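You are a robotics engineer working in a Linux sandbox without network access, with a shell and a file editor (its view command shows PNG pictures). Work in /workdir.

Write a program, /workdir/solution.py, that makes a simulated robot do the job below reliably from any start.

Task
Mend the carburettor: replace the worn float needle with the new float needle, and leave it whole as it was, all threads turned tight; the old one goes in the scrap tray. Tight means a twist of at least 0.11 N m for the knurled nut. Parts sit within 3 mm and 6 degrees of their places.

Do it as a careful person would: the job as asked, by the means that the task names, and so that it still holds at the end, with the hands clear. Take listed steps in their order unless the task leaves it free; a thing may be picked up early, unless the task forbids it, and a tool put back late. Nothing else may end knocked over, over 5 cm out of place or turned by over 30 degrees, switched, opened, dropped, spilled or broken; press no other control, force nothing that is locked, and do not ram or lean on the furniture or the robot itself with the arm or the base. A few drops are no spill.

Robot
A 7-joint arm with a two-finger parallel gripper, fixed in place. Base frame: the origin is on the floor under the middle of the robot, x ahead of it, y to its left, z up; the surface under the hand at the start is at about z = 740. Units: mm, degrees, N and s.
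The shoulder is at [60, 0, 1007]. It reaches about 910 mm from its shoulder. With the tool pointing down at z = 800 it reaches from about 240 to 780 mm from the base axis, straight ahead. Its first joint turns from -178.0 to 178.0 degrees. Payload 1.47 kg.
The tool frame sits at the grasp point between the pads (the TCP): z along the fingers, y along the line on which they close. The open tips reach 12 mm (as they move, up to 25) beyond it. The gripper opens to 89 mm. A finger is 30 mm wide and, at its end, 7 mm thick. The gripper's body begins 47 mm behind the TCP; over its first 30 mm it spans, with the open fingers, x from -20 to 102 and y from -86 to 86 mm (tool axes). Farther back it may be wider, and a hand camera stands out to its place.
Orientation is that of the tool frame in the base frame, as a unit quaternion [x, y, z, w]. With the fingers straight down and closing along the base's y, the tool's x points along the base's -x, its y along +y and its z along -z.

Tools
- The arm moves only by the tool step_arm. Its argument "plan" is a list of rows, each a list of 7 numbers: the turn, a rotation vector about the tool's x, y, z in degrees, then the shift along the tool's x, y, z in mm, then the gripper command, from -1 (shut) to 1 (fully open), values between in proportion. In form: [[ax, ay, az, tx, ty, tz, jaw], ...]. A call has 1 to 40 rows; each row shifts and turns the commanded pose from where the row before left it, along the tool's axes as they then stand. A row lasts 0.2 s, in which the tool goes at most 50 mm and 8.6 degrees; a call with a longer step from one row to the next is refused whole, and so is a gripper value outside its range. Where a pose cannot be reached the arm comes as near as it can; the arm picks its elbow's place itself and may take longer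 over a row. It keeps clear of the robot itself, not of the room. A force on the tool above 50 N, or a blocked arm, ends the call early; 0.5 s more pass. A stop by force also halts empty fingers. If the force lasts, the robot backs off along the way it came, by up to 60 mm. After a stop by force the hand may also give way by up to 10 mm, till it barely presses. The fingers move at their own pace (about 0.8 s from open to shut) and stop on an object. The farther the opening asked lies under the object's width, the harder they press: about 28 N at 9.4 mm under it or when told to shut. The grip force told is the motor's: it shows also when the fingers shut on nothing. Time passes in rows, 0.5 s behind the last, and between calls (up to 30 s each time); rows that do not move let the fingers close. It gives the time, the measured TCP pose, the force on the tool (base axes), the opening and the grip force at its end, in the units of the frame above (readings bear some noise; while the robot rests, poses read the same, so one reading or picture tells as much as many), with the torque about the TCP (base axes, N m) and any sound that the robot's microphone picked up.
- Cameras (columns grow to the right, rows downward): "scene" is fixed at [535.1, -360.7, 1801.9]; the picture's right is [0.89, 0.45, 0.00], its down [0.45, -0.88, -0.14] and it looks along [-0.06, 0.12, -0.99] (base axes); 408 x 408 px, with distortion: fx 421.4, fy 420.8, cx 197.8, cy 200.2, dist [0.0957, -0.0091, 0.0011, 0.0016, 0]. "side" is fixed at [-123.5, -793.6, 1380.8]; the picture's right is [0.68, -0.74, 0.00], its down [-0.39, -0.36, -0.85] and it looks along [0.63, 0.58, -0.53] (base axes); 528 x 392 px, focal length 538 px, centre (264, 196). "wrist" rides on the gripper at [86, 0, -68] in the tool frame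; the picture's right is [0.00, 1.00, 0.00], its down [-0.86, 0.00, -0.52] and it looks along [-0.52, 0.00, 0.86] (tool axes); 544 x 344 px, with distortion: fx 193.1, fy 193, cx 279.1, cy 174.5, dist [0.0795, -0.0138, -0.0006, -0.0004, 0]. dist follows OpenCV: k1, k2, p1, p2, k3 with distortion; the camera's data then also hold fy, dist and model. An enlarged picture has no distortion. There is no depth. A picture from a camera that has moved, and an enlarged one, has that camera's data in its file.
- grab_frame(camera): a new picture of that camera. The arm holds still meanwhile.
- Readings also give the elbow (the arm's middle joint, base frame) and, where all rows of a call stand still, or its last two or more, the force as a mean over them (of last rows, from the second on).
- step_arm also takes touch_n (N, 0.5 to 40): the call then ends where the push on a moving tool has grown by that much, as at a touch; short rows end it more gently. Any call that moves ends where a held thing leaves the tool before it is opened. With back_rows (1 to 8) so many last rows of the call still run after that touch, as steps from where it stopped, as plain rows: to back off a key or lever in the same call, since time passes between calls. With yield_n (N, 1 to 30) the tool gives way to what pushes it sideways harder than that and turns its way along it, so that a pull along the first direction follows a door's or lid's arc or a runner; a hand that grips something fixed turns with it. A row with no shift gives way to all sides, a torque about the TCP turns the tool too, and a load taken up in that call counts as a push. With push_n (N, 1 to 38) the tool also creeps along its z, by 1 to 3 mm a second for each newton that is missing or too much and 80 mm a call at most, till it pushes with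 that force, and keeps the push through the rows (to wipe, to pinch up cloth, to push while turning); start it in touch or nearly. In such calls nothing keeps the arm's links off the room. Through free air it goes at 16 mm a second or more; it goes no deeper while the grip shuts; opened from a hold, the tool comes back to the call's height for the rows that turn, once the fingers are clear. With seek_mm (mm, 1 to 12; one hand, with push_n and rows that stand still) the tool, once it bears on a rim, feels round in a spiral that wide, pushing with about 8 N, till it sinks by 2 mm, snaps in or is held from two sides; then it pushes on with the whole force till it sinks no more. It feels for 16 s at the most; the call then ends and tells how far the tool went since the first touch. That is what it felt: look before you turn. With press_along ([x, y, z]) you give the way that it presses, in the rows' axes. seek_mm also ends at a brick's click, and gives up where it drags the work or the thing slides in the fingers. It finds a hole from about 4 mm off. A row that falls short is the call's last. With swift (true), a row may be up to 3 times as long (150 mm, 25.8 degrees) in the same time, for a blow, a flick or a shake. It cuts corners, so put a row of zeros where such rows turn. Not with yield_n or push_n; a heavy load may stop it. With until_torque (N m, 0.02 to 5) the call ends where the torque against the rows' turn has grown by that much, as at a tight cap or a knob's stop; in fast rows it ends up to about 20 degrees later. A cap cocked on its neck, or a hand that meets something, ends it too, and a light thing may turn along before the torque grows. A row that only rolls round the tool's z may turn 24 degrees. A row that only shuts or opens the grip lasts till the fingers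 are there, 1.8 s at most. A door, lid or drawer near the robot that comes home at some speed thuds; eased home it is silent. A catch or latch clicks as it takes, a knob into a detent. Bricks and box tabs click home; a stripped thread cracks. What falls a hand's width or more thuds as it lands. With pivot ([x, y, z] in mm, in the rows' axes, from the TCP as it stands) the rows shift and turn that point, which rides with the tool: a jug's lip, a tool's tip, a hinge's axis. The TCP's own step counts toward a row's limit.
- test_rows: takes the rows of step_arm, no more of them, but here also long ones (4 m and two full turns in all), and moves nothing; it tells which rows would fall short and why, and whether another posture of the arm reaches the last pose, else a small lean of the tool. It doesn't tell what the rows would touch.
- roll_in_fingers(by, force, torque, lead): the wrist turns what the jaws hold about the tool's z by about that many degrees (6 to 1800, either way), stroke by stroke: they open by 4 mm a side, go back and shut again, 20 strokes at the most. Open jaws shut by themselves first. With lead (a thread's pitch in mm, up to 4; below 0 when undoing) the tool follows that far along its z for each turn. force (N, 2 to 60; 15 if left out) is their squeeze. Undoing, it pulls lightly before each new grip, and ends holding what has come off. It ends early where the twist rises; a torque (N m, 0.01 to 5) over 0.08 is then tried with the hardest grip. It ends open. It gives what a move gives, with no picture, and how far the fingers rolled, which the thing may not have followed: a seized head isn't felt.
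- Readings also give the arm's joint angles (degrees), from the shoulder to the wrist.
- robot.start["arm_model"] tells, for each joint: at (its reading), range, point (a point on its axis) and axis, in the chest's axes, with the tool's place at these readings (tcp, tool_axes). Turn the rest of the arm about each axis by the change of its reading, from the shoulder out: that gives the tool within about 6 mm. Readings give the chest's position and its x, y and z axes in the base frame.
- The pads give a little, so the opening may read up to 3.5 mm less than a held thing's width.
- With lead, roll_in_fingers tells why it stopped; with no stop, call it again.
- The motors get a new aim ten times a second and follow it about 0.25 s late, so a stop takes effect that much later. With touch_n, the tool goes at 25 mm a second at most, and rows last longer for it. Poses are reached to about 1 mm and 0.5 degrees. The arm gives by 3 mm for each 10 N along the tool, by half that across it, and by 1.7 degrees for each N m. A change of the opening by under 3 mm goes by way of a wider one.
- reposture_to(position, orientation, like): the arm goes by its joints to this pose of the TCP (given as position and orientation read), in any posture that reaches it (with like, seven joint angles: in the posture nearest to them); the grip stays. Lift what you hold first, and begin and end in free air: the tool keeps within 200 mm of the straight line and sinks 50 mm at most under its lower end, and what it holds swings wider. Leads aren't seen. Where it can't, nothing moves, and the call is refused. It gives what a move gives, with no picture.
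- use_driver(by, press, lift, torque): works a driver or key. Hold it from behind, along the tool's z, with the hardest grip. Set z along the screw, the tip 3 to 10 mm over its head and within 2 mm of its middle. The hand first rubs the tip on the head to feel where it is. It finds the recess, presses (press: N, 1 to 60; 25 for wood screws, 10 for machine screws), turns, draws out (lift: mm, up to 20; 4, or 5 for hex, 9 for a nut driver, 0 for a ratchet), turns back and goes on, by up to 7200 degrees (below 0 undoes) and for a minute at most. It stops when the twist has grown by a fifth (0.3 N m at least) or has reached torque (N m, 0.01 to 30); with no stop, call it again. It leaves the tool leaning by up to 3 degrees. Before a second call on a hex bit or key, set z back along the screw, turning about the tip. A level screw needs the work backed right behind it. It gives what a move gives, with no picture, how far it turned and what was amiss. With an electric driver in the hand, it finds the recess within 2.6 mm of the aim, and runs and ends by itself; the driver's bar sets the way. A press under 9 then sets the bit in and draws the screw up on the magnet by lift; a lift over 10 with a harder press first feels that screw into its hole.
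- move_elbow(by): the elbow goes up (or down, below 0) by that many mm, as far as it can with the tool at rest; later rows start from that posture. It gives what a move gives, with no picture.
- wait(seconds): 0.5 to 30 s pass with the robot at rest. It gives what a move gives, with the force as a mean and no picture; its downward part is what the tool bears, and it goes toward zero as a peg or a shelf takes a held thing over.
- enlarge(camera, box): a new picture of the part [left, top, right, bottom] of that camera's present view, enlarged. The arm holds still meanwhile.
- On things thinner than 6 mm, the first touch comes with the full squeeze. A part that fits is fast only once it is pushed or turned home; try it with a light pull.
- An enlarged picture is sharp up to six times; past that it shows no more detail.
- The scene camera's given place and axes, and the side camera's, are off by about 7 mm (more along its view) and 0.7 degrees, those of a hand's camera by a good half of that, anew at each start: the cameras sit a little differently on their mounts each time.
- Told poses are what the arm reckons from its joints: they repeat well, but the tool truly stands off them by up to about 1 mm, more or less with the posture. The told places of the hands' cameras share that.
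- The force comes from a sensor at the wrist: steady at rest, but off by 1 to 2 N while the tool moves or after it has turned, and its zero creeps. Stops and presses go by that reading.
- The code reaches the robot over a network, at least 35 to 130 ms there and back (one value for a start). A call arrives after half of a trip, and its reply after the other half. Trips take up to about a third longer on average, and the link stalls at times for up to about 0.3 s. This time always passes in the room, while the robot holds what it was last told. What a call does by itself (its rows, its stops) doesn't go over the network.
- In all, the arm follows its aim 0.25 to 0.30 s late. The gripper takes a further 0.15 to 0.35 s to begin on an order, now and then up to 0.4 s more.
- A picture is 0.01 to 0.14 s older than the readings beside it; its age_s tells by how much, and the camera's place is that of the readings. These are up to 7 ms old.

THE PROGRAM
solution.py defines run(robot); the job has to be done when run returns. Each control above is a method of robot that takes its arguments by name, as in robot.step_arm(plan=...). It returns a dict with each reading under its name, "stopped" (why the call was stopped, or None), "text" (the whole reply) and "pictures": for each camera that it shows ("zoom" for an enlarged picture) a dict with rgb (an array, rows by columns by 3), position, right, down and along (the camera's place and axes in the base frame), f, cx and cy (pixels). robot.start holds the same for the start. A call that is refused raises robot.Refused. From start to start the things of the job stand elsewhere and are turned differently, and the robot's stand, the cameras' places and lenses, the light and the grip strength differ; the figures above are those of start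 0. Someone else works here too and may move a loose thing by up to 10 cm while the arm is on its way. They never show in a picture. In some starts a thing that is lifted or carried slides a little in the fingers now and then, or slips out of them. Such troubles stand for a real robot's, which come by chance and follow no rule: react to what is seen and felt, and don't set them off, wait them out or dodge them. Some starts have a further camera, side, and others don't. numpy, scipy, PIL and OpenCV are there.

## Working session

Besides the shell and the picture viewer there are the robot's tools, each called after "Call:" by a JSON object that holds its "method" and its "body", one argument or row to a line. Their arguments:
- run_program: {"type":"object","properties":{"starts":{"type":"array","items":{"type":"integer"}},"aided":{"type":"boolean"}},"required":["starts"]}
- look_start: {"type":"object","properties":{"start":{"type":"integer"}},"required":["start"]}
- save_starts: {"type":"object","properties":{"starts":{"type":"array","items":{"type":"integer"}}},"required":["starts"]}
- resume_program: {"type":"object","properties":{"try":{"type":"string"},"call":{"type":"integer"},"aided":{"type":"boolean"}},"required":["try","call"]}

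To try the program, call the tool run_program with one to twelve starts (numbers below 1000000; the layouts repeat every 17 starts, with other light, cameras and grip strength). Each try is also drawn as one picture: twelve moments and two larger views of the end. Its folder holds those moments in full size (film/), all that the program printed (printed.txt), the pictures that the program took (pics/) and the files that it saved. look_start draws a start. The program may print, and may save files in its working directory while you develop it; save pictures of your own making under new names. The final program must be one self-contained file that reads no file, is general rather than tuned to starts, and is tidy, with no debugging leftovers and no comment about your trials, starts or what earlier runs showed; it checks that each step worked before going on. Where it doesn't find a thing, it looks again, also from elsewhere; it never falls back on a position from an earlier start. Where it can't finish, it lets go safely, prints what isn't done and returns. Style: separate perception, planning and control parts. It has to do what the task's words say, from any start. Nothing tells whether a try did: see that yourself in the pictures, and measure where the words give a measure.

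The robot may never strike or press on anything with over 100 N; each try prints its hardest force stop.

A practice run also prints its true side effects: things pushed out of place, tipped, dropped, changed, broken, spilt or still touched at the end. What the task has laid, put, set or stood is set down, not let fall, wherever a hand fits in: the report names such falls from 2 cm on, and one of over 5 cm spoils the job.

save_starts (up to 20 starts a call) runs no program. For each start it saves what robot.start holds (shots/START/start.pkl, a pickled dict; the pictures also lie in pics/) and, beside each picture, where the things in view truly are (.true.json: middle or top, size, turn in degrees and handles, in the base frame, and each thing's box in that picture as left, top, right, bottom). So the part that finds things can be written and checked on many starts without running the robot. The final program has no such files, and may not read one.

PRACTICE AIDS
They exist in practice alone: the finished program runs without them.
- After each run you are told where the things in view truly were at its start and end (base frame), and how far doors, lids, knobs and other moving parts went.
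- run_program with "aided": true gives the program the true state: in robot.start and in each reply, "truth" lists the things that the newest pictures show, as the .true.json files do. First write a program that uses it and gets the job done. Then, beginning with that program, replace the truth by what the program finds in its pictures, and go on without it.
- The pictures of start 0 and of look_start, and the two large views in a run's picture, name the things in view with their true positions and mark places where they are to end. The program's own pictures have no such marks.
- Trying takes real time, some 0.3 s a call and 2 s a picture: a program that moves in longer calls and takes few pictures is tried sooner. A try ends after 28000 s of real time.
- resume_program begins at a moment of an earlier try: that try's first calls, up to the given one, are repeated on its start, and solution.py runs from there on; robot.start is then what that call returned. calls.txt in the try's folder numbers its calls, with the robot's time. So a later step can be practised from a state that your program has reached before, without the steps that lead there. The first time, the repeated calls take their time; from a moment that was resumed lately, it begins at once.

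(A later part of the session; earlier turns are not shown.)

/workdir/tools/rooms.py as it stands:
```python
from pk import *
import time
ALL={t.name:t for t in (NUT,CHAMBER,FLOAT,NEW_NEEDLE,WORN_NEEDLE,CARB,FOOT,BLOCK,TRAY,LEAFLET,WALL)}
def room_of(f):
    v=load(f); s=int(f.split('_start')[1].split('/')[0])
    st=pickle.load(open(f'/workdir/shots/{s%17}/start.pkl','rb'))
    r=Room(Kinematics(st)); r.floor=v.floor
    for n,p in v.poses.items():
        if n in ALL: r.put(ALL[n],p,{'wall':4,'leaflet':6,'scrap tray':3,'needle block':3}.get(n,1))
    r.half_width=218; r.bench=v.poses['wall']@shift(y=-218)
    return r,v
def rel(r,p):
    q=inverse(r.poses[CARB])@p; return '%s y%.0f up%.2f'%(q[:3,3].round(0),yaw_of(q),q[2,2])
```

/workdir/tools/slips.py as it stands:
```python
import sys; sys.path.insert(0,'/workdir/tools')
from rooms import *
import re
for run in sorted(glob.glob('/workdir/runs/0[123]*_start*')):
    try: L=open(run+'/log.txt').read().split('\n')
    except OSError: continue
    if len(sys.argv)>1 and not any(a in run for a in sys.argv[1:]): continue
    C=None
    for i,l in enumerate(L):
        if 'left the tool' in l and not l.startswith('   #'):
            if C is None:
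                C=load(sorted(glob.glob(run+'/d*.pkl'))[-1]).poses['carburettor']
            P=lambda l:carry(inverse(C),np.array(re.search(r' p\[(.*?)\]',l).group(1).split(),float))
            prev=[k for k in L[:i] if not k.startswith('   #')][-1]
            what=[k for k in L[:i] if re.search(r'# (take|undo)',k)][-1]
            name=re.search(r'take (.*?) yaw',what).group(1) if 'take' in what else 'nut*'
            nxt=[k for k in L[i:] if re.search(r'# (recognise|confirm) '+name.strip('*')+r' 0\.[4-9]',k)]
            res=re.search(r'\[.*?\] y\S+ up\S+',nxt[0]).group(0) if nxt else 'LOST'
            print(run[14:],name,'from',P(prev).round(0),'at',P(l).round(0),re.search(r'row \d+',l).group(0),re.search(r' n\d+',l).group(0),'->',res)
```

Call:
{"method": "run_program", "body": {
  "starts": [162,163,164,165,166,167,168,169,170,171,172,175]
}}

```text
start 162: the program ran to its end; ended at 637 s after 340 calls; force stops 0; side effects: none; picture: runs/036_start162/film.png
truly, at the start (base frame, mm): float chamber middle [405.0, -235.0, 829.0], turned -90.0 degrees; knurled nut middle [405.0, -235.0, 854.0], turned -90.0 degrees; carb scrap top [375.0, -435.0, 744.0], turned -90.0 degrees; needle block middle [455.0, -65.0, 750.0], turned -90.0 degrees
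truly, at the end (base frame, mm): float chamber middle [405.0, -235.0, 829.0], turned -90.0 degrees; knurled nut middle [405.0, -235.0, 854.0], turned -155.0 degrees; worn float needle middle [376.0, -434.0, 754.0], turned -120.0 degrees; carb scrap top [375.0, -435.0, 744.0], turned -90.0 degrees; needle block middle [455.0, -65.0, 750.0], turned -90.0 degrees; scrap tray middle [375.0, -435.0, 752.0], turned -90.0 degrees; carburettor leaflet middle [549.0, -580.0, 873.0], turned -90.0 degrees
[340 t637] END cpu 31 j3max 62 j7max 148

start 163: the program ran to its end; ended at 845 s after 440 calls; force stops 0; side effects: none; picture: runs/036_start163/film.png
truly, at the start (base frame, mm): new float needle middle [100.0, 562.0, 743.0], turned -105.0 degrees; float chamber middle [185.0, 505.0, 829.0], turned 0.0 degrees; knurled nut middle [185.0, 505.0, 854.0], turned 0.0 degrees; carb scrap top [385.0, 475.0, 744.0], turned 0.0 degrees; needle block middle [15.0, 555.0, 750.0], turned 0.0 degrees
truly, at the end (base frame, mm): float chamber middle [185.0, 505.0, 829.0], turned 0.0 degrees; knurled nut middle [185.0, 505.0, 854.0], turned 129.0 degrees; worn float needle middle [386.0, 475.0, 754.0], turned -1.0 degrees; carb scrap top [385.0, 475.0, 744.0], turned 0.0 degrees; needle block middle [15.0, 555.0, 750.0], turned 0.0 degrees; scrap tray middle [385.0, 475.0, 752.0], turned 0.0 degrees; carburettor leaflet middle [530.0, 648.0, 873.0], turned 0.0 degrees
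[440 t845] END cpu 44 j3max 114 j7max 148

start 164: the program ran to its end; ended at 610 s after 343 calls; force stops 0; side effects: carb nut on the floor; picture: runs/036_start164/film.png
truly, at the start (base frame, mm): float chamber middle [455.0, -235.0, 829.0], turned -90.0 degrees; knurled nut middle [455.0, -235.0, 854.0], turned -90.0 degrees; carb scrap top [425.0, -435.0, 744.0], turned -90.0 degrees; needle block middle [505.0, -65.0, 750.0], turned -90.0 degrees
truly, at the end (base frame, mm): float chamber middle [455.0, -234.0, 829.0], turned -90.0 degrees; knurled nut middle [-630.0, -1603.0, 11.0], turned -113.0 degrees; carb scrap top [425.0, -435.0, 744.0], turned -90.0 degrees; scrap tray middle [425.0, -435.0, 752.0], turned -90.0 degrees
[247 t473] step_arm STOPPED: stopped in row 24: the held thing left the tool; the commanded pose is now the measured one
Trying again: the arm stopped: stopped in row 24: the held thing left the tool; the commanded pose is now the measured one.
Stopped: the nut is nowhere to be seen. Not done: screw the nut tight.
[343 t610] END cpu 59 j3max 62 j7max 162

start 165: the program ran to its end; ended at 708 s after 370 calls; force stops 0; side effects: none; picture: runs/036_start165/film.png
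truly, at the start (base frame, mm): float chamber middle [155.0, -488.0, 829.0], turned -135.0 degrees; knurled nut middle [155.0, -488.0, 854.0], turned -135.0 degrees; carb scrap top [-7.0, -608.0, 744.0], turned -135.0 degrees; needle block middle [311.0, -403.0, 750.0], turned -135.0 degrees
truly, at the end (base frame, mm): float chamber middle [156.0, -488.0, 829.0], turned -135.0 degrees; knurled nut middle [155.0, -488.0, 854.0], turned 20.0 degrees; worn float needle middle [-8.0, -607.0, 754.0], turned -165.0 degrees; carb scrap top [-7.0, -608.0, 744.0], turned -135.0 degrees; needle block middle [311.0, -403.0, 750.0], turned -135.0 degrees; scrap tray middle [-7.0, -608.0, 752.0], turned -135.0 degrees; carburettor leaflet middle [-3.0, -826.0, 873.0], turned -135.0 degrees
[258 t488] step_arm STOPPED: stopped in row 8: the held thing left the tool; the commanded pose is now the measured one
Trying again: the arm stopped: stopped in row 8: the held thing left the tool; the commanded pose is now the measured one.
[370 t708] END cpu 38 j3max 49 j7max 153

start 166: the program ran to its end; ended at 1131 s after 615 calls; force stops 0; side effects: none; picture: runs/036_start166/film.png
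truly, at the start (base frame, mm): new float needle middle [487.0, 275.0, 743.0], turned 146.0 degrees; float chamber middle [453.0, 332.0, 829.0], turned -45.0 degrees; knurled nut middle [453.0, 332.0, 854.0], turned -45.0 degrees; carb scrap top [573.0, 170.0, 744.0], turned -45.0 degrees; scrap tray middle [573.0, 170.0, 752.0], turned -45.0 degrees
truly, at the end (base frame, mm): float chamber middle [453.0, 333.0, 829.0], turned -45.0 degrees; knurled nut middle [453.0, 332.0, 854.0], turned 78.0 degrees; worn float needle middle [575.0, 170.0, 754.0], turned -75.0 degrees; carb scrap top [573.0, 170.0, 744.0], turned -45.0 degrees; needle block middle [368.0, 488.0, 750.0], turned -45.0 degrees; scrap tray middle [573.0, 170.0, 752.0], turned -45.0 degrees; carburettor leaflet middle [803.0, 185.0, 873.0], turned -46.0 degrees
Trying again: the fingers have not closed on the nut.
Trying again: the nut does not go into its place.
Trying again: the nut does not go into its place.
[615 t1131] END cpu 56 j3max 45 j7max 157

start 167: the program ran to its end; ended at 800 s after 395 calls; force stops 0; side effects: none; picture: runs/036_start167/film.png
truly, at the start (base frame, mm): new float needle middle [348.0, 369.0, 743.0], turned -141.0 degrees; float chamber middle [417.0, 297.0, 829.0], turned -45.0 degrees; knurled nut middle [417.0, 297.0, 854.0], turned -45.0 degrees; carb scrap top [537.0, 134.0, 744.0], turned -45.0 degrees; scrap tray middle [537.0, 134.0, 752.0], turned -45.0 degrees
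truly, at the end (base frame, mm): float chamber middle [417.0, 297.0, 829.0], turned -45.0 degrees; knurled nut middle [417.0, 297.0, 854.0], turned -109.0 degrees; worn float needle middle [535.0, 136.0, 754.0], turned -75.0 degrees; carb scrap top [537.0, 134.0, 744.0], turned -45.0 degrees; needle block middle [332.0, 453.0, 750.0], turned -45.0 degrees; scrap tray middle [537.0, 134.0, 752.0], turned -45.0 degrees; carburettor leaflet middle [753.0, 152.0, 873.0], turned -46.0 degrees
[395 t800] END cpu 36 j3max 45 j7max 151

start 168: the program ran to its end; ended at 657 s after 342 calls; force stops 0; side effects: none; picture: runs/036_start168/film.png
truly, at the start (base frame, mm): new float needle middle [334.0, -54.0, 750.0], turned -119.0 degrees; float chamber middle [405.0, -185.0, 829.0], turned -90.0 degrees; knurled nut middle [405.0, -185.0, 854.0], turned -90.0 degrees; carb scrap top [375.0, -385.0, 744.0], turned -90.0 degrees; scrap tray middle [375.0, -385.0, 752.0], turned -90.0 degrees; carburettor leaflet middle [543.0, -500.0, 873.0], turned -92.0 degrees
truly, at the end (base frame, mm): float chamber middle [405.0, -185.0, 829.0], turned -90.0 degrees; knurled nut middle [405.0, -185.0, 854.0], turned -165.0 degrees; worn float needle middle [376.0, -385.0, 754.0], turned -120.0 degrees; carb scrap top [375.0, -385.0, 744.0], turned -90.0 degrees; needle block middle [455.0, -15.0, 750.0], turned -90.0 degrees; scrap tray middle [375.0, -385.0, 752.0], turned -90.0 degrees; carburettor leaflet middle [543.0, -500.0, 873.0], turned -92.0 degrees
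[342 t657] END cpu 34 j3max 67 j7max 138

start 169: the program ran to its end; ended at 634 s after 322 calls; force stops 0; side effects: none; picture: runs/036_start169/film.png
truly, at the start (base frame, mm): new float needle middle [415.0, 378.0, 750.0], turned -26.0 degrees; float chamber middle [559.0, 297.0, 829.0], turned -45.0 degrees; knurled nut middle [559.0, 297.0, 854.0], turned -45.0 degrees; carb scrap top [642.0, 371.0, 744.0], turned 53.0 degrees
truly, at the end (base frame, mm): new float needle middle [570.0, 286.0, 822.0], turned -61.0 degrees; float chamber middle [559.0, 297.0, 829.0], turned -45.0 degrees; knurled nut middle [559.0, 297.0, 854.0], turned 75.0 degrees; carb scrap top [642.0, 371.0, 744.0], turned 53.0 degrees; scrap tray middle [642.0, 371.0, 752.0], turned 53.0 degrees; needle block middle [474.0, 453.0, 750.0], turned -45.0 degrees; carburettor leaflet middle [877.0, 142.0, 873.0], turned -50.0 degrees
[322 t634] END cpu 32 j3max 42 j7max 122

start 170: the program ran to its end; ended at 724 s after 386 calls; force stops 0; side effects: none; picture: runs/036_start170/film.png
truly, at the start (base frame, mm): new float needle middle [550.0, 105.0, 750.0], turned -127.0 degrees; float chamber middle [455.0, -135.0, 829.0], turned -90.0 degrees; knurled nut middle [455.0, -135.0, 854.0], turned -90.0 degrees; carb scrap top [550.0, -158.0, 744.0], turned -91.0 degrees; scrap tray middle [550.0, -158.0, 752.0], turned -91.0 degrees
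truly, at the end (base frame, mm): float chamber middle [455.0, -134.0, 829.0], turned -90.0 degrees; knurled nut middle [455.0, -135.0, 854.0], turned -8.0 degrees; worn float needle middle [552.0, -156.0, 754.0], turned -121.0 degrees; carb scrap top [550.0, -158.0, 744.0], turned -91.0 degrees; scrap tray middle [550.0, -158.0, 752.0], turned -91.0 degrees; needle block middle [505.0, 35.0, 750.0], turned -90.0 degrees; carburettor leaflet middle [585.0, -465.0, 873.0], turned -93.0 degrees
[106 t194] step_arm STOPPED: stopped in row 15: the held thing left the tool; the commanded pose is now the measured one
Trying again: the arm stopped: stopped in row 15: the held thing left the tool; the commanded pose is now the measured one.
[261 t493] step_arm STOPPED: stopped in row 2: the held thing left the tool; the commanded pose is now the measured one
Trying again: the arm stopped: stopped in row 2: the held thing left the tool; the commanded pose is now the measured one.
[386 t724] END cpu 46 j3max 29 j7max 158

start 171: the program ran to its end; ended at 783 s after 412 calls; force stops 0; side effects: none; picture: runs/036_start171/film.png
truly, at the start (base frame, mm): new float needle middle [412.0, 259.0, 743.0], turned -162.0 degrees; float chamber middle [453.0, 332.0, 829.0], turned -45.0 degrees; knurled nut middle [453.0, 332.0, 854.0], turned -45.0 degrees; carb scrap top [573.0, 170.0, 744.0], turned -45.0 degrees; scrap tray middle [573.0, 170.0, 752.0], turned -45.0 degrees; needle block middle [368.0, 488.0, 750.0], turned -45.0 degrees
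truly, at the end (base frame, mm): float chamber middle [452.0, 333.0, 829.0], turned -45.0 degrees; knurled nut middle [453.0, 332.0, 854.0], turned -104.0 degrees; worn float needle middle [571.0, 172.0, 754.0], turned -75.0 degrees; carb scrap top [573.0, 170.0, 744.0], turned -45.0 degrees; needle block middle [368.0, 488.0, 750.0], turned -45.0 degrees; scrap tray middle [573.0, 170.0, 752.0], turned -45.0 degrees; carburettor leaflet middle [794.0, 172.0, 873.0], turned -45.0 degrees
Trying again: the fingers have not closed on the float.
[412 t783] END cpu 44 j3max 51 j7max 147

start 172: the program ran to its end; ended at 731 s after 363 calls; force stops 0; side effects: none; picture: runs/036_start172/film.png
truly, at the start (base frame, mm): new float needle middle [459.0, 144.0, 743.0], turned 106.0 degrees; float chamber middle [455.0, -85.0, 829.0], turned -90.0 degrees; knurled nut middle [455.0, -85.0, 854.0], turned -90.0 degrees; carb scrap top [425.0, -285.0, 744.0], turned -90.0 degrees; scrap tray middle [425.0, -285.0, 752.0], turned -90.0 degrees; carburettor leaflet middle [597.0, -386.0, 873.0], turned -91.0 degrees
truly, at the end (base frame, mm): new float needle middle [455.0, -101.0, 822.0], turned 17.0 degrees; float chamber middle [455.0, -85.0, 829.0], turned -90.0 degrees; knurled nut middle [455.0, -85.0, 854.0], turned -135.0 degrees; worn float needle middle [427.0, -286.0, 754.0], turned -120.0 degrees; carb scrap top [425.0, -285.0, 744.0], turned -90.0 degrees; needle block middle [505.0, 85.0, 750.0], turned -90.0 degrees; scrap tray middle [425.0, -285.0, 752.0], turned -90.0 degrees; carburettor leaflet middle [597.0, -386.0, 873.0], turned -91.0 degrees
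[363 t731] END cpu 37 j3max 53 j7max 164

start 175: the program ran to its end; ended at 615 s after 318 calls; force stops 0; side effects: none; picture: runs/036_start175/film.png
truly, at the start (base frame, mm): new float needle middle [540.0, -18.0, 750.0], turned -9.0 degrees; float chamber middle [405.0, -185.0, 829.0], turned -90.0 degrees; knurled nut middle [405.0, -185.0, 854.0], turned -90.0 degrees; carb scrap top [375.0, -385.0, 744.0], turned -90.0 degrees; scrap tray middle [375.0, -385.0, 752.0], turned -90.0 degrees; carburettor leaflet middle [541.0, -519.0, 873.0], turned -90.0 degrees; needle block middle [455.0, -15.0, 750.0], turned -90.0 degrees
truly, at the end (base frame, mm): float chamber middle [405.0, -185.0, 829.0], turned -90.0 degrees; knurled nut middle [405.0, -185.0, 854.0], turned -167.0 degrees; worn float needle middle [377.0, -385.0, 754.0], turned -120.0 degrees; carb scrap top [375.0, -385.0, 744.0], turned -90.0 degrees; needle block middle [455.0, -15.0, 750.0], turned -90.0 degrees; scrap tray middle [375.0, -385.0, 752.0], turned -90.0 degrees; carburettor leaflet middle [541.0, -519.0, 873.0], turned -90.0 degrees
[318 t615] END cpu 32 j3max 65 j7max 140
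```

```bash
cd /workdir; python3 tools/rep.py 036 | cut -c1-900; python3 tools/slips.py 036_ | cut -c1-150
```

```text
== 162 L9 340 t637 | END cpu 31 j3max 62 j7max 148 
== 163 L10 440 t845 | new needle up0.00 | END cpu 44 j3max 114 j7max 148 
== 164 L11 343 t610 | 247:!try_travel: row 24: held thing left tool | r.00 | 261:spot | c.13 | r.00 | 302:spot | r.00 | 334:spot | END cpu 59 j3max 62 j7max 162 Stopped: the nut is nowhere to be seen. Not done: screw the nut tight.

== 165 L12 370 t708 | 258:!try_travel: row 8: held thing left tool | nut up0.00 | END cpu 38 j3max 49 j7max 153 
== 166 L13 615 t1131 | r.25 | 42:spot | new needle up0.00 | 260:short new needle 7.5 | new needle up0.00 | 337:short new needle 3.8 | 340:short new needle 7.4 | 408:!take:fingers have not closed on nut | r.00 | 422:spot | 436:short nut 2.8 | 441:short nut 3.1 | 444:short nut 3.2 | 447:short nut 3.9 | 450:short nut 4.8 | 454:short nut 4.6 | 457:short nut 6.7 | 460:short nut 4.8 | 463:short nut 5.3 | 466:short nut 7.1 | 470:!start_thread:nut does not go into its place | 500:short nut 3.9 | 504:short nut 2.8 | 507:short nut 4.2 | 511:short nut 3.0 | 514:short nut 5.1 | 517:short nut 4.6 | 520:short nut 6.1 | 523:short nut 8.3 | 526:short nut 8.1 | 527:!start_thread:nut does not go into its place | END cpu 56 j3max 45 j7max 157 
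== 167 L14 395 t800 | new needle up0.00 | 228:short new needle 4.3 | END cpu 36 j3max 45 j7max 151 
== 168 L15 342 t657 | 212:short new needle 2.8 | 216:short new needle 3.7 | END cpu 34 j3max 67 j7max 138 
== 169 L16 322 t634 | END cpu 32 j3max 42 j7max 122 
== 170 L0 386 t724 | 106:!try_travel: row 15: held thing left tool | r.00 | 120:spot | 261:!try_travel: row 2: held thing left tool | nut up0.00 | 275:spot | nut up0.00 | END cpu 46 j3max 29 j7max 158 
== 171 L1 412 t783 | new needle up0.00 | 240:short new needle 2.8 | 244:short new needle 3.3 | 248:short new needle 4.0 | 273:!take:fingers have not closed on float | r.25 | 291:spot | END cpu 44 j3max 51 j7max 147 
== 172 L2 363 t731 | new needle up0.00 | END cpu 37 j3max 53 j7max 164 
== 175 L5 318 t615 | END cpu 32 j3max 65 j7max 140 
036_start164 nut from [-212.  -29.   57.] at [-46.  -7. 170.] row 24  n30 -> LOST
036_start165 nut from [-149.  -30.   57.] at [-150.  -31.  170.] row 8  n33 -> [-155.9  -34.5   10.5] y29 up0.00
036_start170 nut* from [ -1.   1. 168.] at [-150.  -30.   57.] row 15  n15 -> [-250.3   34.4    0.7] y94 up1.00
036_start170 nut from [-251.   34.   58.] at [-251.   36.   61.] row 2  n18 -> [-247.6    8.4   11.6] y102 up0.00
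```

```bash
cd /workdir && awk -F'[][ ]' '$2>=400' runs/036_start166/said.txt | grep -v "note_loose\|spot " | cut -c1-120 | awk 'NR<12 || /slide|recog|take|RAISE|start_thread|do_up/'; grep "measure_carb\|feel_floor" runs/036_start166/said.txt; sed -n '/^43[3-9] \|^44[0-4] /p' runs/036_start166/log.txt | cut -c1-190 | sed 's/step_arm follow<//'; grep -n "j\[-\?1[01][0-9]\.\|j\[ \?-\?[789][0-9]\." runs/036_start163/log.txt | cut -c1-170 | head
```

```text
[400 t787] confirm chamber 0.56 [-0.   0.6 72. ] y0 up1.00  d090
[404 t795] recognise nut 0.68 [-148.6  -30.4    0.4] y44 up1.00  true tilt None next 0.52/-1 d092
[408 t804] RAISE in take Mishap('the fingers have not closed on the nut')
[410 t806] recover done
[414 t812] recognise nut 0.00   true tilt None next - d094
[426 t829] recognise nut 0.67 [-216.4  -28.1    0.3] y47 up1.00  true tilt None next 0.52/-1 d103
[431 t840] take nut yaw -178 tilt 0 op 21.6
[433 t844] slide_in_hand nut 0.61 shift [0.4 0.  2.5]  d105
[436 t849] lower nut [  0.   0. 113.] y175 up1.00 yaw 175 tilt 0 short 2.8
[437 t849] slide_in_hand nut 0.74 shift [ 0.9 -0.   2.4]  d106
[441 t853] lower nut [ -1.3   0.1 113. ] y175 up1.00 yaw 175 tilt 0 short 3.1
[470 t886] RAISE in start_thread Mishap('the nut does not go into its place')
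[473 t892] slide_in_hand nut 0.75 shift [1.1 0.  4.3]  d107
[482 t906] recognise nut 0.67 [-149.4  -30.2    0.2] y49 up1.00  true tilt None next 0.52/-1 d108
[487 t916] take nut yaw 49 tilt 0 op 21.6
[489 t922] slide_in_hand nut 0.60 shift [ 0.2 -0.   1.9]  d110
[493 t926] slide_in_hand nut 0.74 shift [ 0.8 -0.   1.7]  d111
[527 t963] RAISE in start_thread Mishap('the nut does not go into its place')
[530 t969] slide_in_hand nut 0.75 shift [ 0.7 -0.   7.2]  d112
[539 t983] recognise nut 0.67 [-149.2  -29.9    0.3] y46 up1.00  true tilt None next 0.52/-1 d113
[544 t992] take nut yaw 46 tilt 0 op 21.6
[546 t999] slide_in_hand nut 0.63 shift [0.2 0.  2.9]  d115
[552 t1009] start_thread done range 180
[610 t1123] do_up done range 180
[24 t36] feel_floor 740.41
[30 t48] measure_carburettor 0.61  z740.2
434 t845 go<seat<start_thread n1 {} p[452.9 332.  911.1] a[130.2   0.1] F[-0.1  0.  -0.4] T[0.0, -0.01, 0.0] op21.6 g28 j[ 17.  -87.1] 
435 t847 feel<lower<g n9 {'touch_n': 3.0} p[453.3 332.  884.7] a[130.2   0.1] F[ 0.   0.1 -0.4] T[-0.01, 0.0, 0.0] op21.6 g28 j[ 16.8 -86.4] 
436 t849 feel<lower<g n15 {'touch_n': 3.0} p[453. 332. 883.] a[130.2  -0.1] F[-0.1  0.3 -0.1] T[-0.05, 0.01, -0.01] op21.6 g28 j[ 16.8 -86.3] stopped in row 3: TOUCH
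438 t850 go<seat<start_thread n2 {} p[453.1 332.  888. ] a[130.2   0. ] F[ 0.1 -0.3 -0.7] T[0.06, 0.01, 0.0] op21.6 g28 j[ 16.9 -86.5] 
439 t851 go<seat<start_thread n1 {} p[452.7 332.8 887. ] a[130.2   0.1] F[ 0.   0.  -0.5] T[0.0, 0.01, 0.0] op21.6 g28 j[ 16.9 -86.3] 
440 t852 feel<lower<g n1 {'touch_n': 3.0} p[452.3 332.6 884. ] a[130.1  -0. ] F[ 0.6 -0.5 -0.3] T[-0.01, -0.02, 0.0] op21.6 g28 j[ 16.9 -86.2] 
441 t853 feel<lower<g n14 {'touch_n': 3.0} p[452.7 332.5 883.3] a[130.2  -0. ] F[ 0.4 -0.6  0.2] T[-0.02, -0.01, -0.02] op21.6 g28 j[ 16.9 -86.3] stopped in row 3: TOUCH
442 t854 go<seat<start_thread n2 {} p[452.  333.9 887.2] a[130.2   0.1] F[ 0.  -0.3 -0.3] T[0.04, -0.01, 0.0] op21.6 g28 j[ 17.  -86.3] 
443 t855 go<seat<start_thread n1 {} p[454.  331.2 886.9] a[130.2   0.1] F[ 0.   0.2 -0.5] T[-0.04, 0.01, 0.0] op21.6 g28 j[ 16.9 -86.6] 
444 t856 feel<lower<g n2 {'touch_n': 3.0} p[453.3 331.6 883.4] a[130.2  -0. ] F[ 0.1  0.4 -0.5] T[0.0, 0.0, 0.0] op21.6 g28 j[ 16.9 -86.4] stopped in row 2: TOUCH
177:166 t306 step_arm follow<go<try_travel<g n32 {} p[ 383.3  434.6 1065.2] a[90.7 30.8] F[-0.7  0.2  1.1] T[-0.09, -0.09, -0.04] op56.8 g0 j[113.5   0. ] 
180:170 t312 step_arm follow<go<try_travel<g n18 {} p[203.6 472.7 911.2] a[90.9  0. ] F[-0.9  0.3  1.2] T[-0.03, -0.13, 0.01] op56.8 g0 j[93.4 20.9] 
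182:172 t316 step_arm follow<go<try_travel<g n16 {} p[234.2 506.2 911.5] a[-178.9   -0.2] F[-2.1  1.   3.5] T[-0.13, -0.3, 0.02] op56.8 g0 j[ 95.5 -70. ] 
185:174 t317 step_arm set_opening<set_opening<reach_for<take n1 {} p[234.1 506.2 911.4] a[-178.9   -0.2] F[-2.1  1.1  3.4] T[-0.13, -0.29, 0.02] op20.0 g0 j[ 95.5 -70. ] 
186:175 t324 step_arm follow<go<try_travel<g n32 {} p[209.7 504.6 878.8] a[0.6 0.1] F[-0.1  0.   0. ] T[0.0, 0.0, 0.0] op20.0 g0 j[ 76.7 104.5] 
361:311 t610 step_arm follow<go<try_travel<g n21 {} p[-155.9  378.6  841.4] a[90.8  0.2] F[-0.6  0.2  0.8] T[-0.01, -0.08, 0.01] op20.0 g0 j[71.1 43.5] 
```

```bash
cd /workdir && wc -l src/*.py && cat tools/dev.sh && cat src/54_handler.py
```

```text
   24 src/00_head.py
  117 src/10_geometry.py
   17 src/20_parts.py
   69 src/22_shapes.py
  100 src/24_things.py
  114 src/30_perception.py
  108 src/31_plan.py
  192 src/32_outline.py
  197 src/40_planning.py
   78 src/42_routes.py
  149 src/44_moves.py
  114 src/50_control.py
  193 src/52_scout.py
  239 src/54_handler.py
  167 src/60_job.py
 1878 total
#!/bin/bash
# solution.py = src + hooks (+ optional extra file)
cd /workdir; cat src/*.py tools/hook.py tools/hook2.py $1 > solution.py; python3 -m py_compile solution.py
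class Handler:
    """Takes parts up and puts them down."""
    SEATED = 2.3        # a part that stops no farther over its place than this is in it
    PECKS = ((0, 0), (1.3, 0), (-1.3, 0), (0, 1.3), (0, -1.3),
             (-0.9, -0.9), (0.9, 0.9), (-0.9, 0.9), (0.9, -0.9), (2.6, 0), (-2.6, 0))

    def __init__(self, arm, eyes, room, pilot):
        self.arm, self.eyes, self.room, self.pilot = arm, eyes, room, pilot
        self.thing, self.grip = None, None

    def landing(self, thing, pose):
        """The height at which the open finger tips land round a part."""
        if self.room.at_home(thing, pose):
            return self.room.poses[CARB][2, 3] + thing.posts
        return self.room.ground(thing, pose).height

    def headroom(self, thing, pose):
        """How far over this pose a part is carried."""
        return thing.draw if self.room.at_home(thing, pose) else APPROACH

    def holds(self, grip):
        return abs(self.arm.opening - grip.width + 1) < 3.5 and self.arm.grip_force > 8

    def squeeze(self, thing, grip):
        self.arm.set_opening(max(grip.width - 12, 0))
        if not self.holds(grip):
            raise Mishap(f"the fingers have not closed on the {thing.name}")

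    def land(self, thing, hand, on_tips=True):
        """Creeps to a pose beside a part; by touch where the finger tips have to land."""
        if not on_tips:
            self.arm.feel(hand, stride=3.0)
        elif not self.arm.feel(shift(z=3) @ hand, stride=3.0):
            self.arm.feel(shift(z=-3) @ hand, 2.0, 0.8)
        if distance(self.arm.pose, hand) > 3.5:
            self.room.bumps.append(hand)
            raise Mishap(f"the fingers met something on their way to the {thing.name}")

    def reach_for(self, thing, pose, grip):
        """Brings the open fingers round the part."""
        hand = pose @ grip.frame
        self.pilot.set_opening(grip.gap)
        self.pilot.travel([hand @ shift(z=-APPROACH)])
        self.land(thing, hand, underside(hand, grip.gap) < self.landing(thing, pose) + 1.5)

    def lift(self, thing, grip, height):
        if self.arm.feel(shift(z=height) @ self.arm.aim, 12.0, 5.0):
            raise Mishap(f"the {thing.name} is caught")
        self.thing, self.grip = thing, grip
        self.room.remove(thing)

    def take(self, thing, pose, grip):
        self.reach_for(thing, pose, grip)
        self.squeeze(thing, grip)
        self.lift(thing, grip, self.headroom(thing, pose))

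    def held_pose(self):
        return self.arm.pose @ inverse(self.grip.frame)

    def check_hold(self, goal):
        """Looks at the held part.  A big one that has slid is used as it now lies; the needle is taken afresh."""
        thing, grip = self.thing, self.grip
        if not self.holds(grip):
            raise Mishap(f"the {thing.name} has slipped")
        if thing in NEEDLES and not self.room.at_home(thing, goal):
            return
        view = self.eyes.close_up(carry(self.held_pose(), thing.middle), thing.radius + 12)
        if thing is NEW_NEEDLE:
            if grip.rank == 0 and tip_astray(view, self.held_pose()) > 1.6:
                raise Mishap("the new needle has slid in the fingers")
            return
        slide = slide_in_hand(view, thing, self.held_pose())
        if (np.abs(slide) > (1.8, 1.8, 2.5)).any():
            self.grip = grip._replace(frame=grip.frame @ shift(*-slide))

    def hover(self, goal):
        """Carries the held part to over its goal."""
        over = shift(z=self.headroom(self.thing, goal)) @ goal
        self.pilot.travel([over @ self.grip.frame], carry(inverse(self.grip.frame), self.thing.corners))
        self.check_hold(goal)
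        if distance(self.arm.aim, over @ self.grip.frame) > 1:
            self.arm.go(over @ self.grip.frame, stride=10.0)

    def lower(self, goal):
        """Lowers the held part till it touches; tells how far short of the goal that was."""
        arm, hand = self.arm, goal @ self.grip.frame
        if not arm.feel(shift(z=4) @ hand, stride=3.0) and not arm.feel(shift(z=-10) @ hand, stride=1.0):
            raise Mishap(f"there is nothing under the {self.thing.name}")
        return arm.pose[2, 3] - hand[2, 3]

    def seat(self, goal):
        """Lowers the held part into its place on the carburettor.

        If it ends too high, it may have slid in the fingers; else it has caught, and is tried a little to each side.
        """
        for peck in self.PECKS:
            aside = shift(*self.arm.pose[:3, :2] @ peck) @ goal
            self.arm.go(at_height(aside @ self.grip.frame, self.arm.aim[2, 3]), stride=3.0)
            if self.lower(aside) > self.SEATED and not any(peck) and self.thing not in NEEDLES:
                self.check_hold(goal)
            if self.held_pose()[2, 3] - goal[2, 3] < self.SEATED:
                return
            self.arm.go(shift(z=4) @ self.arm.aim, stride=3.0)
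        raise Mishap(f"the {self.thing.name} does not go into its place")

    def put(self, goal, leeway=12.0):
        """Carries the held part to its goal, sets it down by touch, at most `leeway` too high, and lets go."""
        arm, thing = self.arm, self.thing
        self.hover(goal)
        if self.room.at_home(thing, goal):
            self.seat(goal)
            rise = self.landing(thing, goal) + 1.2 - underside(arm.aim, self.grip.gap)
            if rise > 0:
                arm.go(shift(z=rise) @ arm.aim)
        elif self.lower(goal) > leeway:
            self.room.bumps.append(arm.aim)
            raise Mishap(f"something is in the way of the {thing.name}")
        self.room.put(thing, goal)
        self.release(self.grip.gap)

    def release(self, gap):
        self.thing = None
        self.arm.set_opening(gap)
        self.arm.go(self.arm.aim @ shift(z=-APPROACH), stride=10.0)

    def shove(self, thing, move):
        """Feels for the ground behind a part, and pushes the part along with the finger tips."""
        arm = self.arm
        self.pilot.set_opening(NEARLY_SHUT)
        self.pilot.travel([shift(z=APPROACH) @ move.start])
        self.land(thing, move.start)
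        arm.go(shift(z=1.3) @ arm.aim)
        arm.feel(shift(*move.way) @ arm.aim, 4.0, 2.0)
        arm.go(shift(*-move.way / 15) @ arm.aim, shift(z=APPROACH) @ arm.aim, stride=10.0)
        self.room.put(thing, move.goal, 8)

    def carry_out(self, thing, move):
        if isinstance(move, Shove):
            return self.shove(thing, move)
        self.take(thing, move.source, move.grip)
        self.put(move.goal)

    def set_aside(self, **options):
        """Sets the held part down on the open bench, resting much as it hangs."""
        room, thing, grip, pose = self.room, self.thing, self.grip, self.held_pose()
        for rest in nearest_rests(thing, pose):
            for place in sorted(free_places(room, thing, rest), key=lambda place: angle_between(place, pose) // 45):
                hand = place @ grip.frame
                hand = shift(z=np.clip(room.floor - underside(hand, grip.width), 0, 8)) @ hand
                if is_level(room, hand, grip) and room.allows(hand, grip.gap, caution=2.5):
                    return self.put(place, **options)
        raise Trouble(f"there is no room to set the {thing.name} down")

    def recover(self):
        """After a mishap: ends with empty, open fingers clear of the work."""
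        arm, thing = self.arm, self.thing
        if thing and self.holds(self.grip):
            arm.go(at_height(arm.aim, arm.aim[2, 3] + 45), stride=10.0)
            return self.set_aside(leeway=np.inf)
        if thing:
            self.room.put(thing, upright((*arm.pose[:2, 3], self.room.floor), yaw_of(self.held_pose())), 8)
        self.release(max(arm.opening + 10, 20) if arm.grip_force > 8 else arm.opening)


class Wrench:
    """Turns the nut on its stud, stroke by stroke."""
    PITCH = 1.0
    THREAD = 6.0        # how far over its seat the nut meets the stud's thread
    SNUG, TIGHT = 0.09, 0.125       # N m

    def __init__(self, arm, room, handler):
        self.arm, self.room, self.handler = arm, room, handler
        self.grip = NUT.grips[0]
        self.seat = place_of(room.home(NUT) @ self.grip.frame)
        self.low, self.high = turning_range(room, room.home(NUT) @ self.grip.frame, self.grip.gap, [NUT])
        self.lead = self.PITCH * (self.high - self.low) / 360

    def hand(self, yaw, rise):
        return hand_pose(self.seat + (0, 0, rise), yaw)

    def nut(self, yaw, rise):
        return self.hand(yaw, rise) @ inverse(self.grip.frame)

    def roll(self, start, end, rise, swing=18.5, **stops):
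        poses = [self.hand(yaw, rise) for yaw in np.linspace(start, end, 3)]
        return self.arm.follow(poses, swing=swing, **stops)

    def regrip(self, yaw, rise):
        """Lets go, turns to the yaw and grips again."""
        middle = (self.low + self.high) / 2
        self.arm.set_opening(self.grip.gap)
        if self.roll(middle + wrap(self.arm.yaw - middle), yaw, rise):
            raise Mishap("the hand met something as it turned back")
        self.handler.squeeze(NUT, self.grip)

    def holds_fast(self):
        """Pulls lightly on the nut."""
        return self.arm.feel(shift(z=4) @ self.arm.aim, 4.0, 1.0)

    def undo(self):
        """Unscrews the nut and ends holding it over the stud."""
        self.handler.reach_for(NUT, self.nut(self.low, 0), self.grip)
        self.handler.squeeze(NUT, self.grip)
        for rise in np.arange(0, 2 * self.THREAD, self.lead):
            if self.roll(self.low, self.high, rise):
                raise Mishap("the hand met something as it undid the nut")
            if not self.holds_fast():
                return self.handler.lift(NUT, self.grip, NUT.draw - rise)
            self.regrip(self.low, rise + self.lead)
        raise Trouble("the nut does not come off")

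    def start_thread(self):
        """Sets the held nut on the stud and turns it till the thread holds it."""
        handler, goal = self.handler, self.nut(self.high, self.THREAD)
        handler.hover(goal)
        handler.seat(goal)
        on_stud = self.arm.aim @ inverse(handler.grip.frame)
        self.arm.go(*(shift(z=-0.8) @ on_stud @ turn("z", yaw) @ handler.grip.frame
                      for yaw in np.linspace(0, self.low - self.high, 13)), swing=18.5)
        if not self.holds_fast():
            raise Mishap("the nut has not taken the thread")
        handler.thing = None
        self.room.put(NUT, self.room.home(NUT))

    def do_up(self):
        """Screws the nut down till it stops and then as hard as the fingers can; tells the twist by a slow turn."""
        rise = min(self.arm.pose[2, 3] - self.seat[2], self.THREAD)
        for _ in range(int(2 * self.THREAD / self.lead)):
            self.regrip(self.high, rise)
            rise = max(rise - self.lead, 0.0)
            if self.roll(self.high, self.low, rise + self.lead / 2, until_torque=self.SNUG):
                self.regrip(self.high, rise)
                self.roll(self.high, self.high - 30, rise, 3.0)
                self.regrip(self.high, rise)
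                if self.roll(self.high, self.high - 30, rise, 3.0, until_torque=self.TIGHT):
                    return self.handler.release(self.grip.gap)
        raise Trouble("the nut does not come tight")
```

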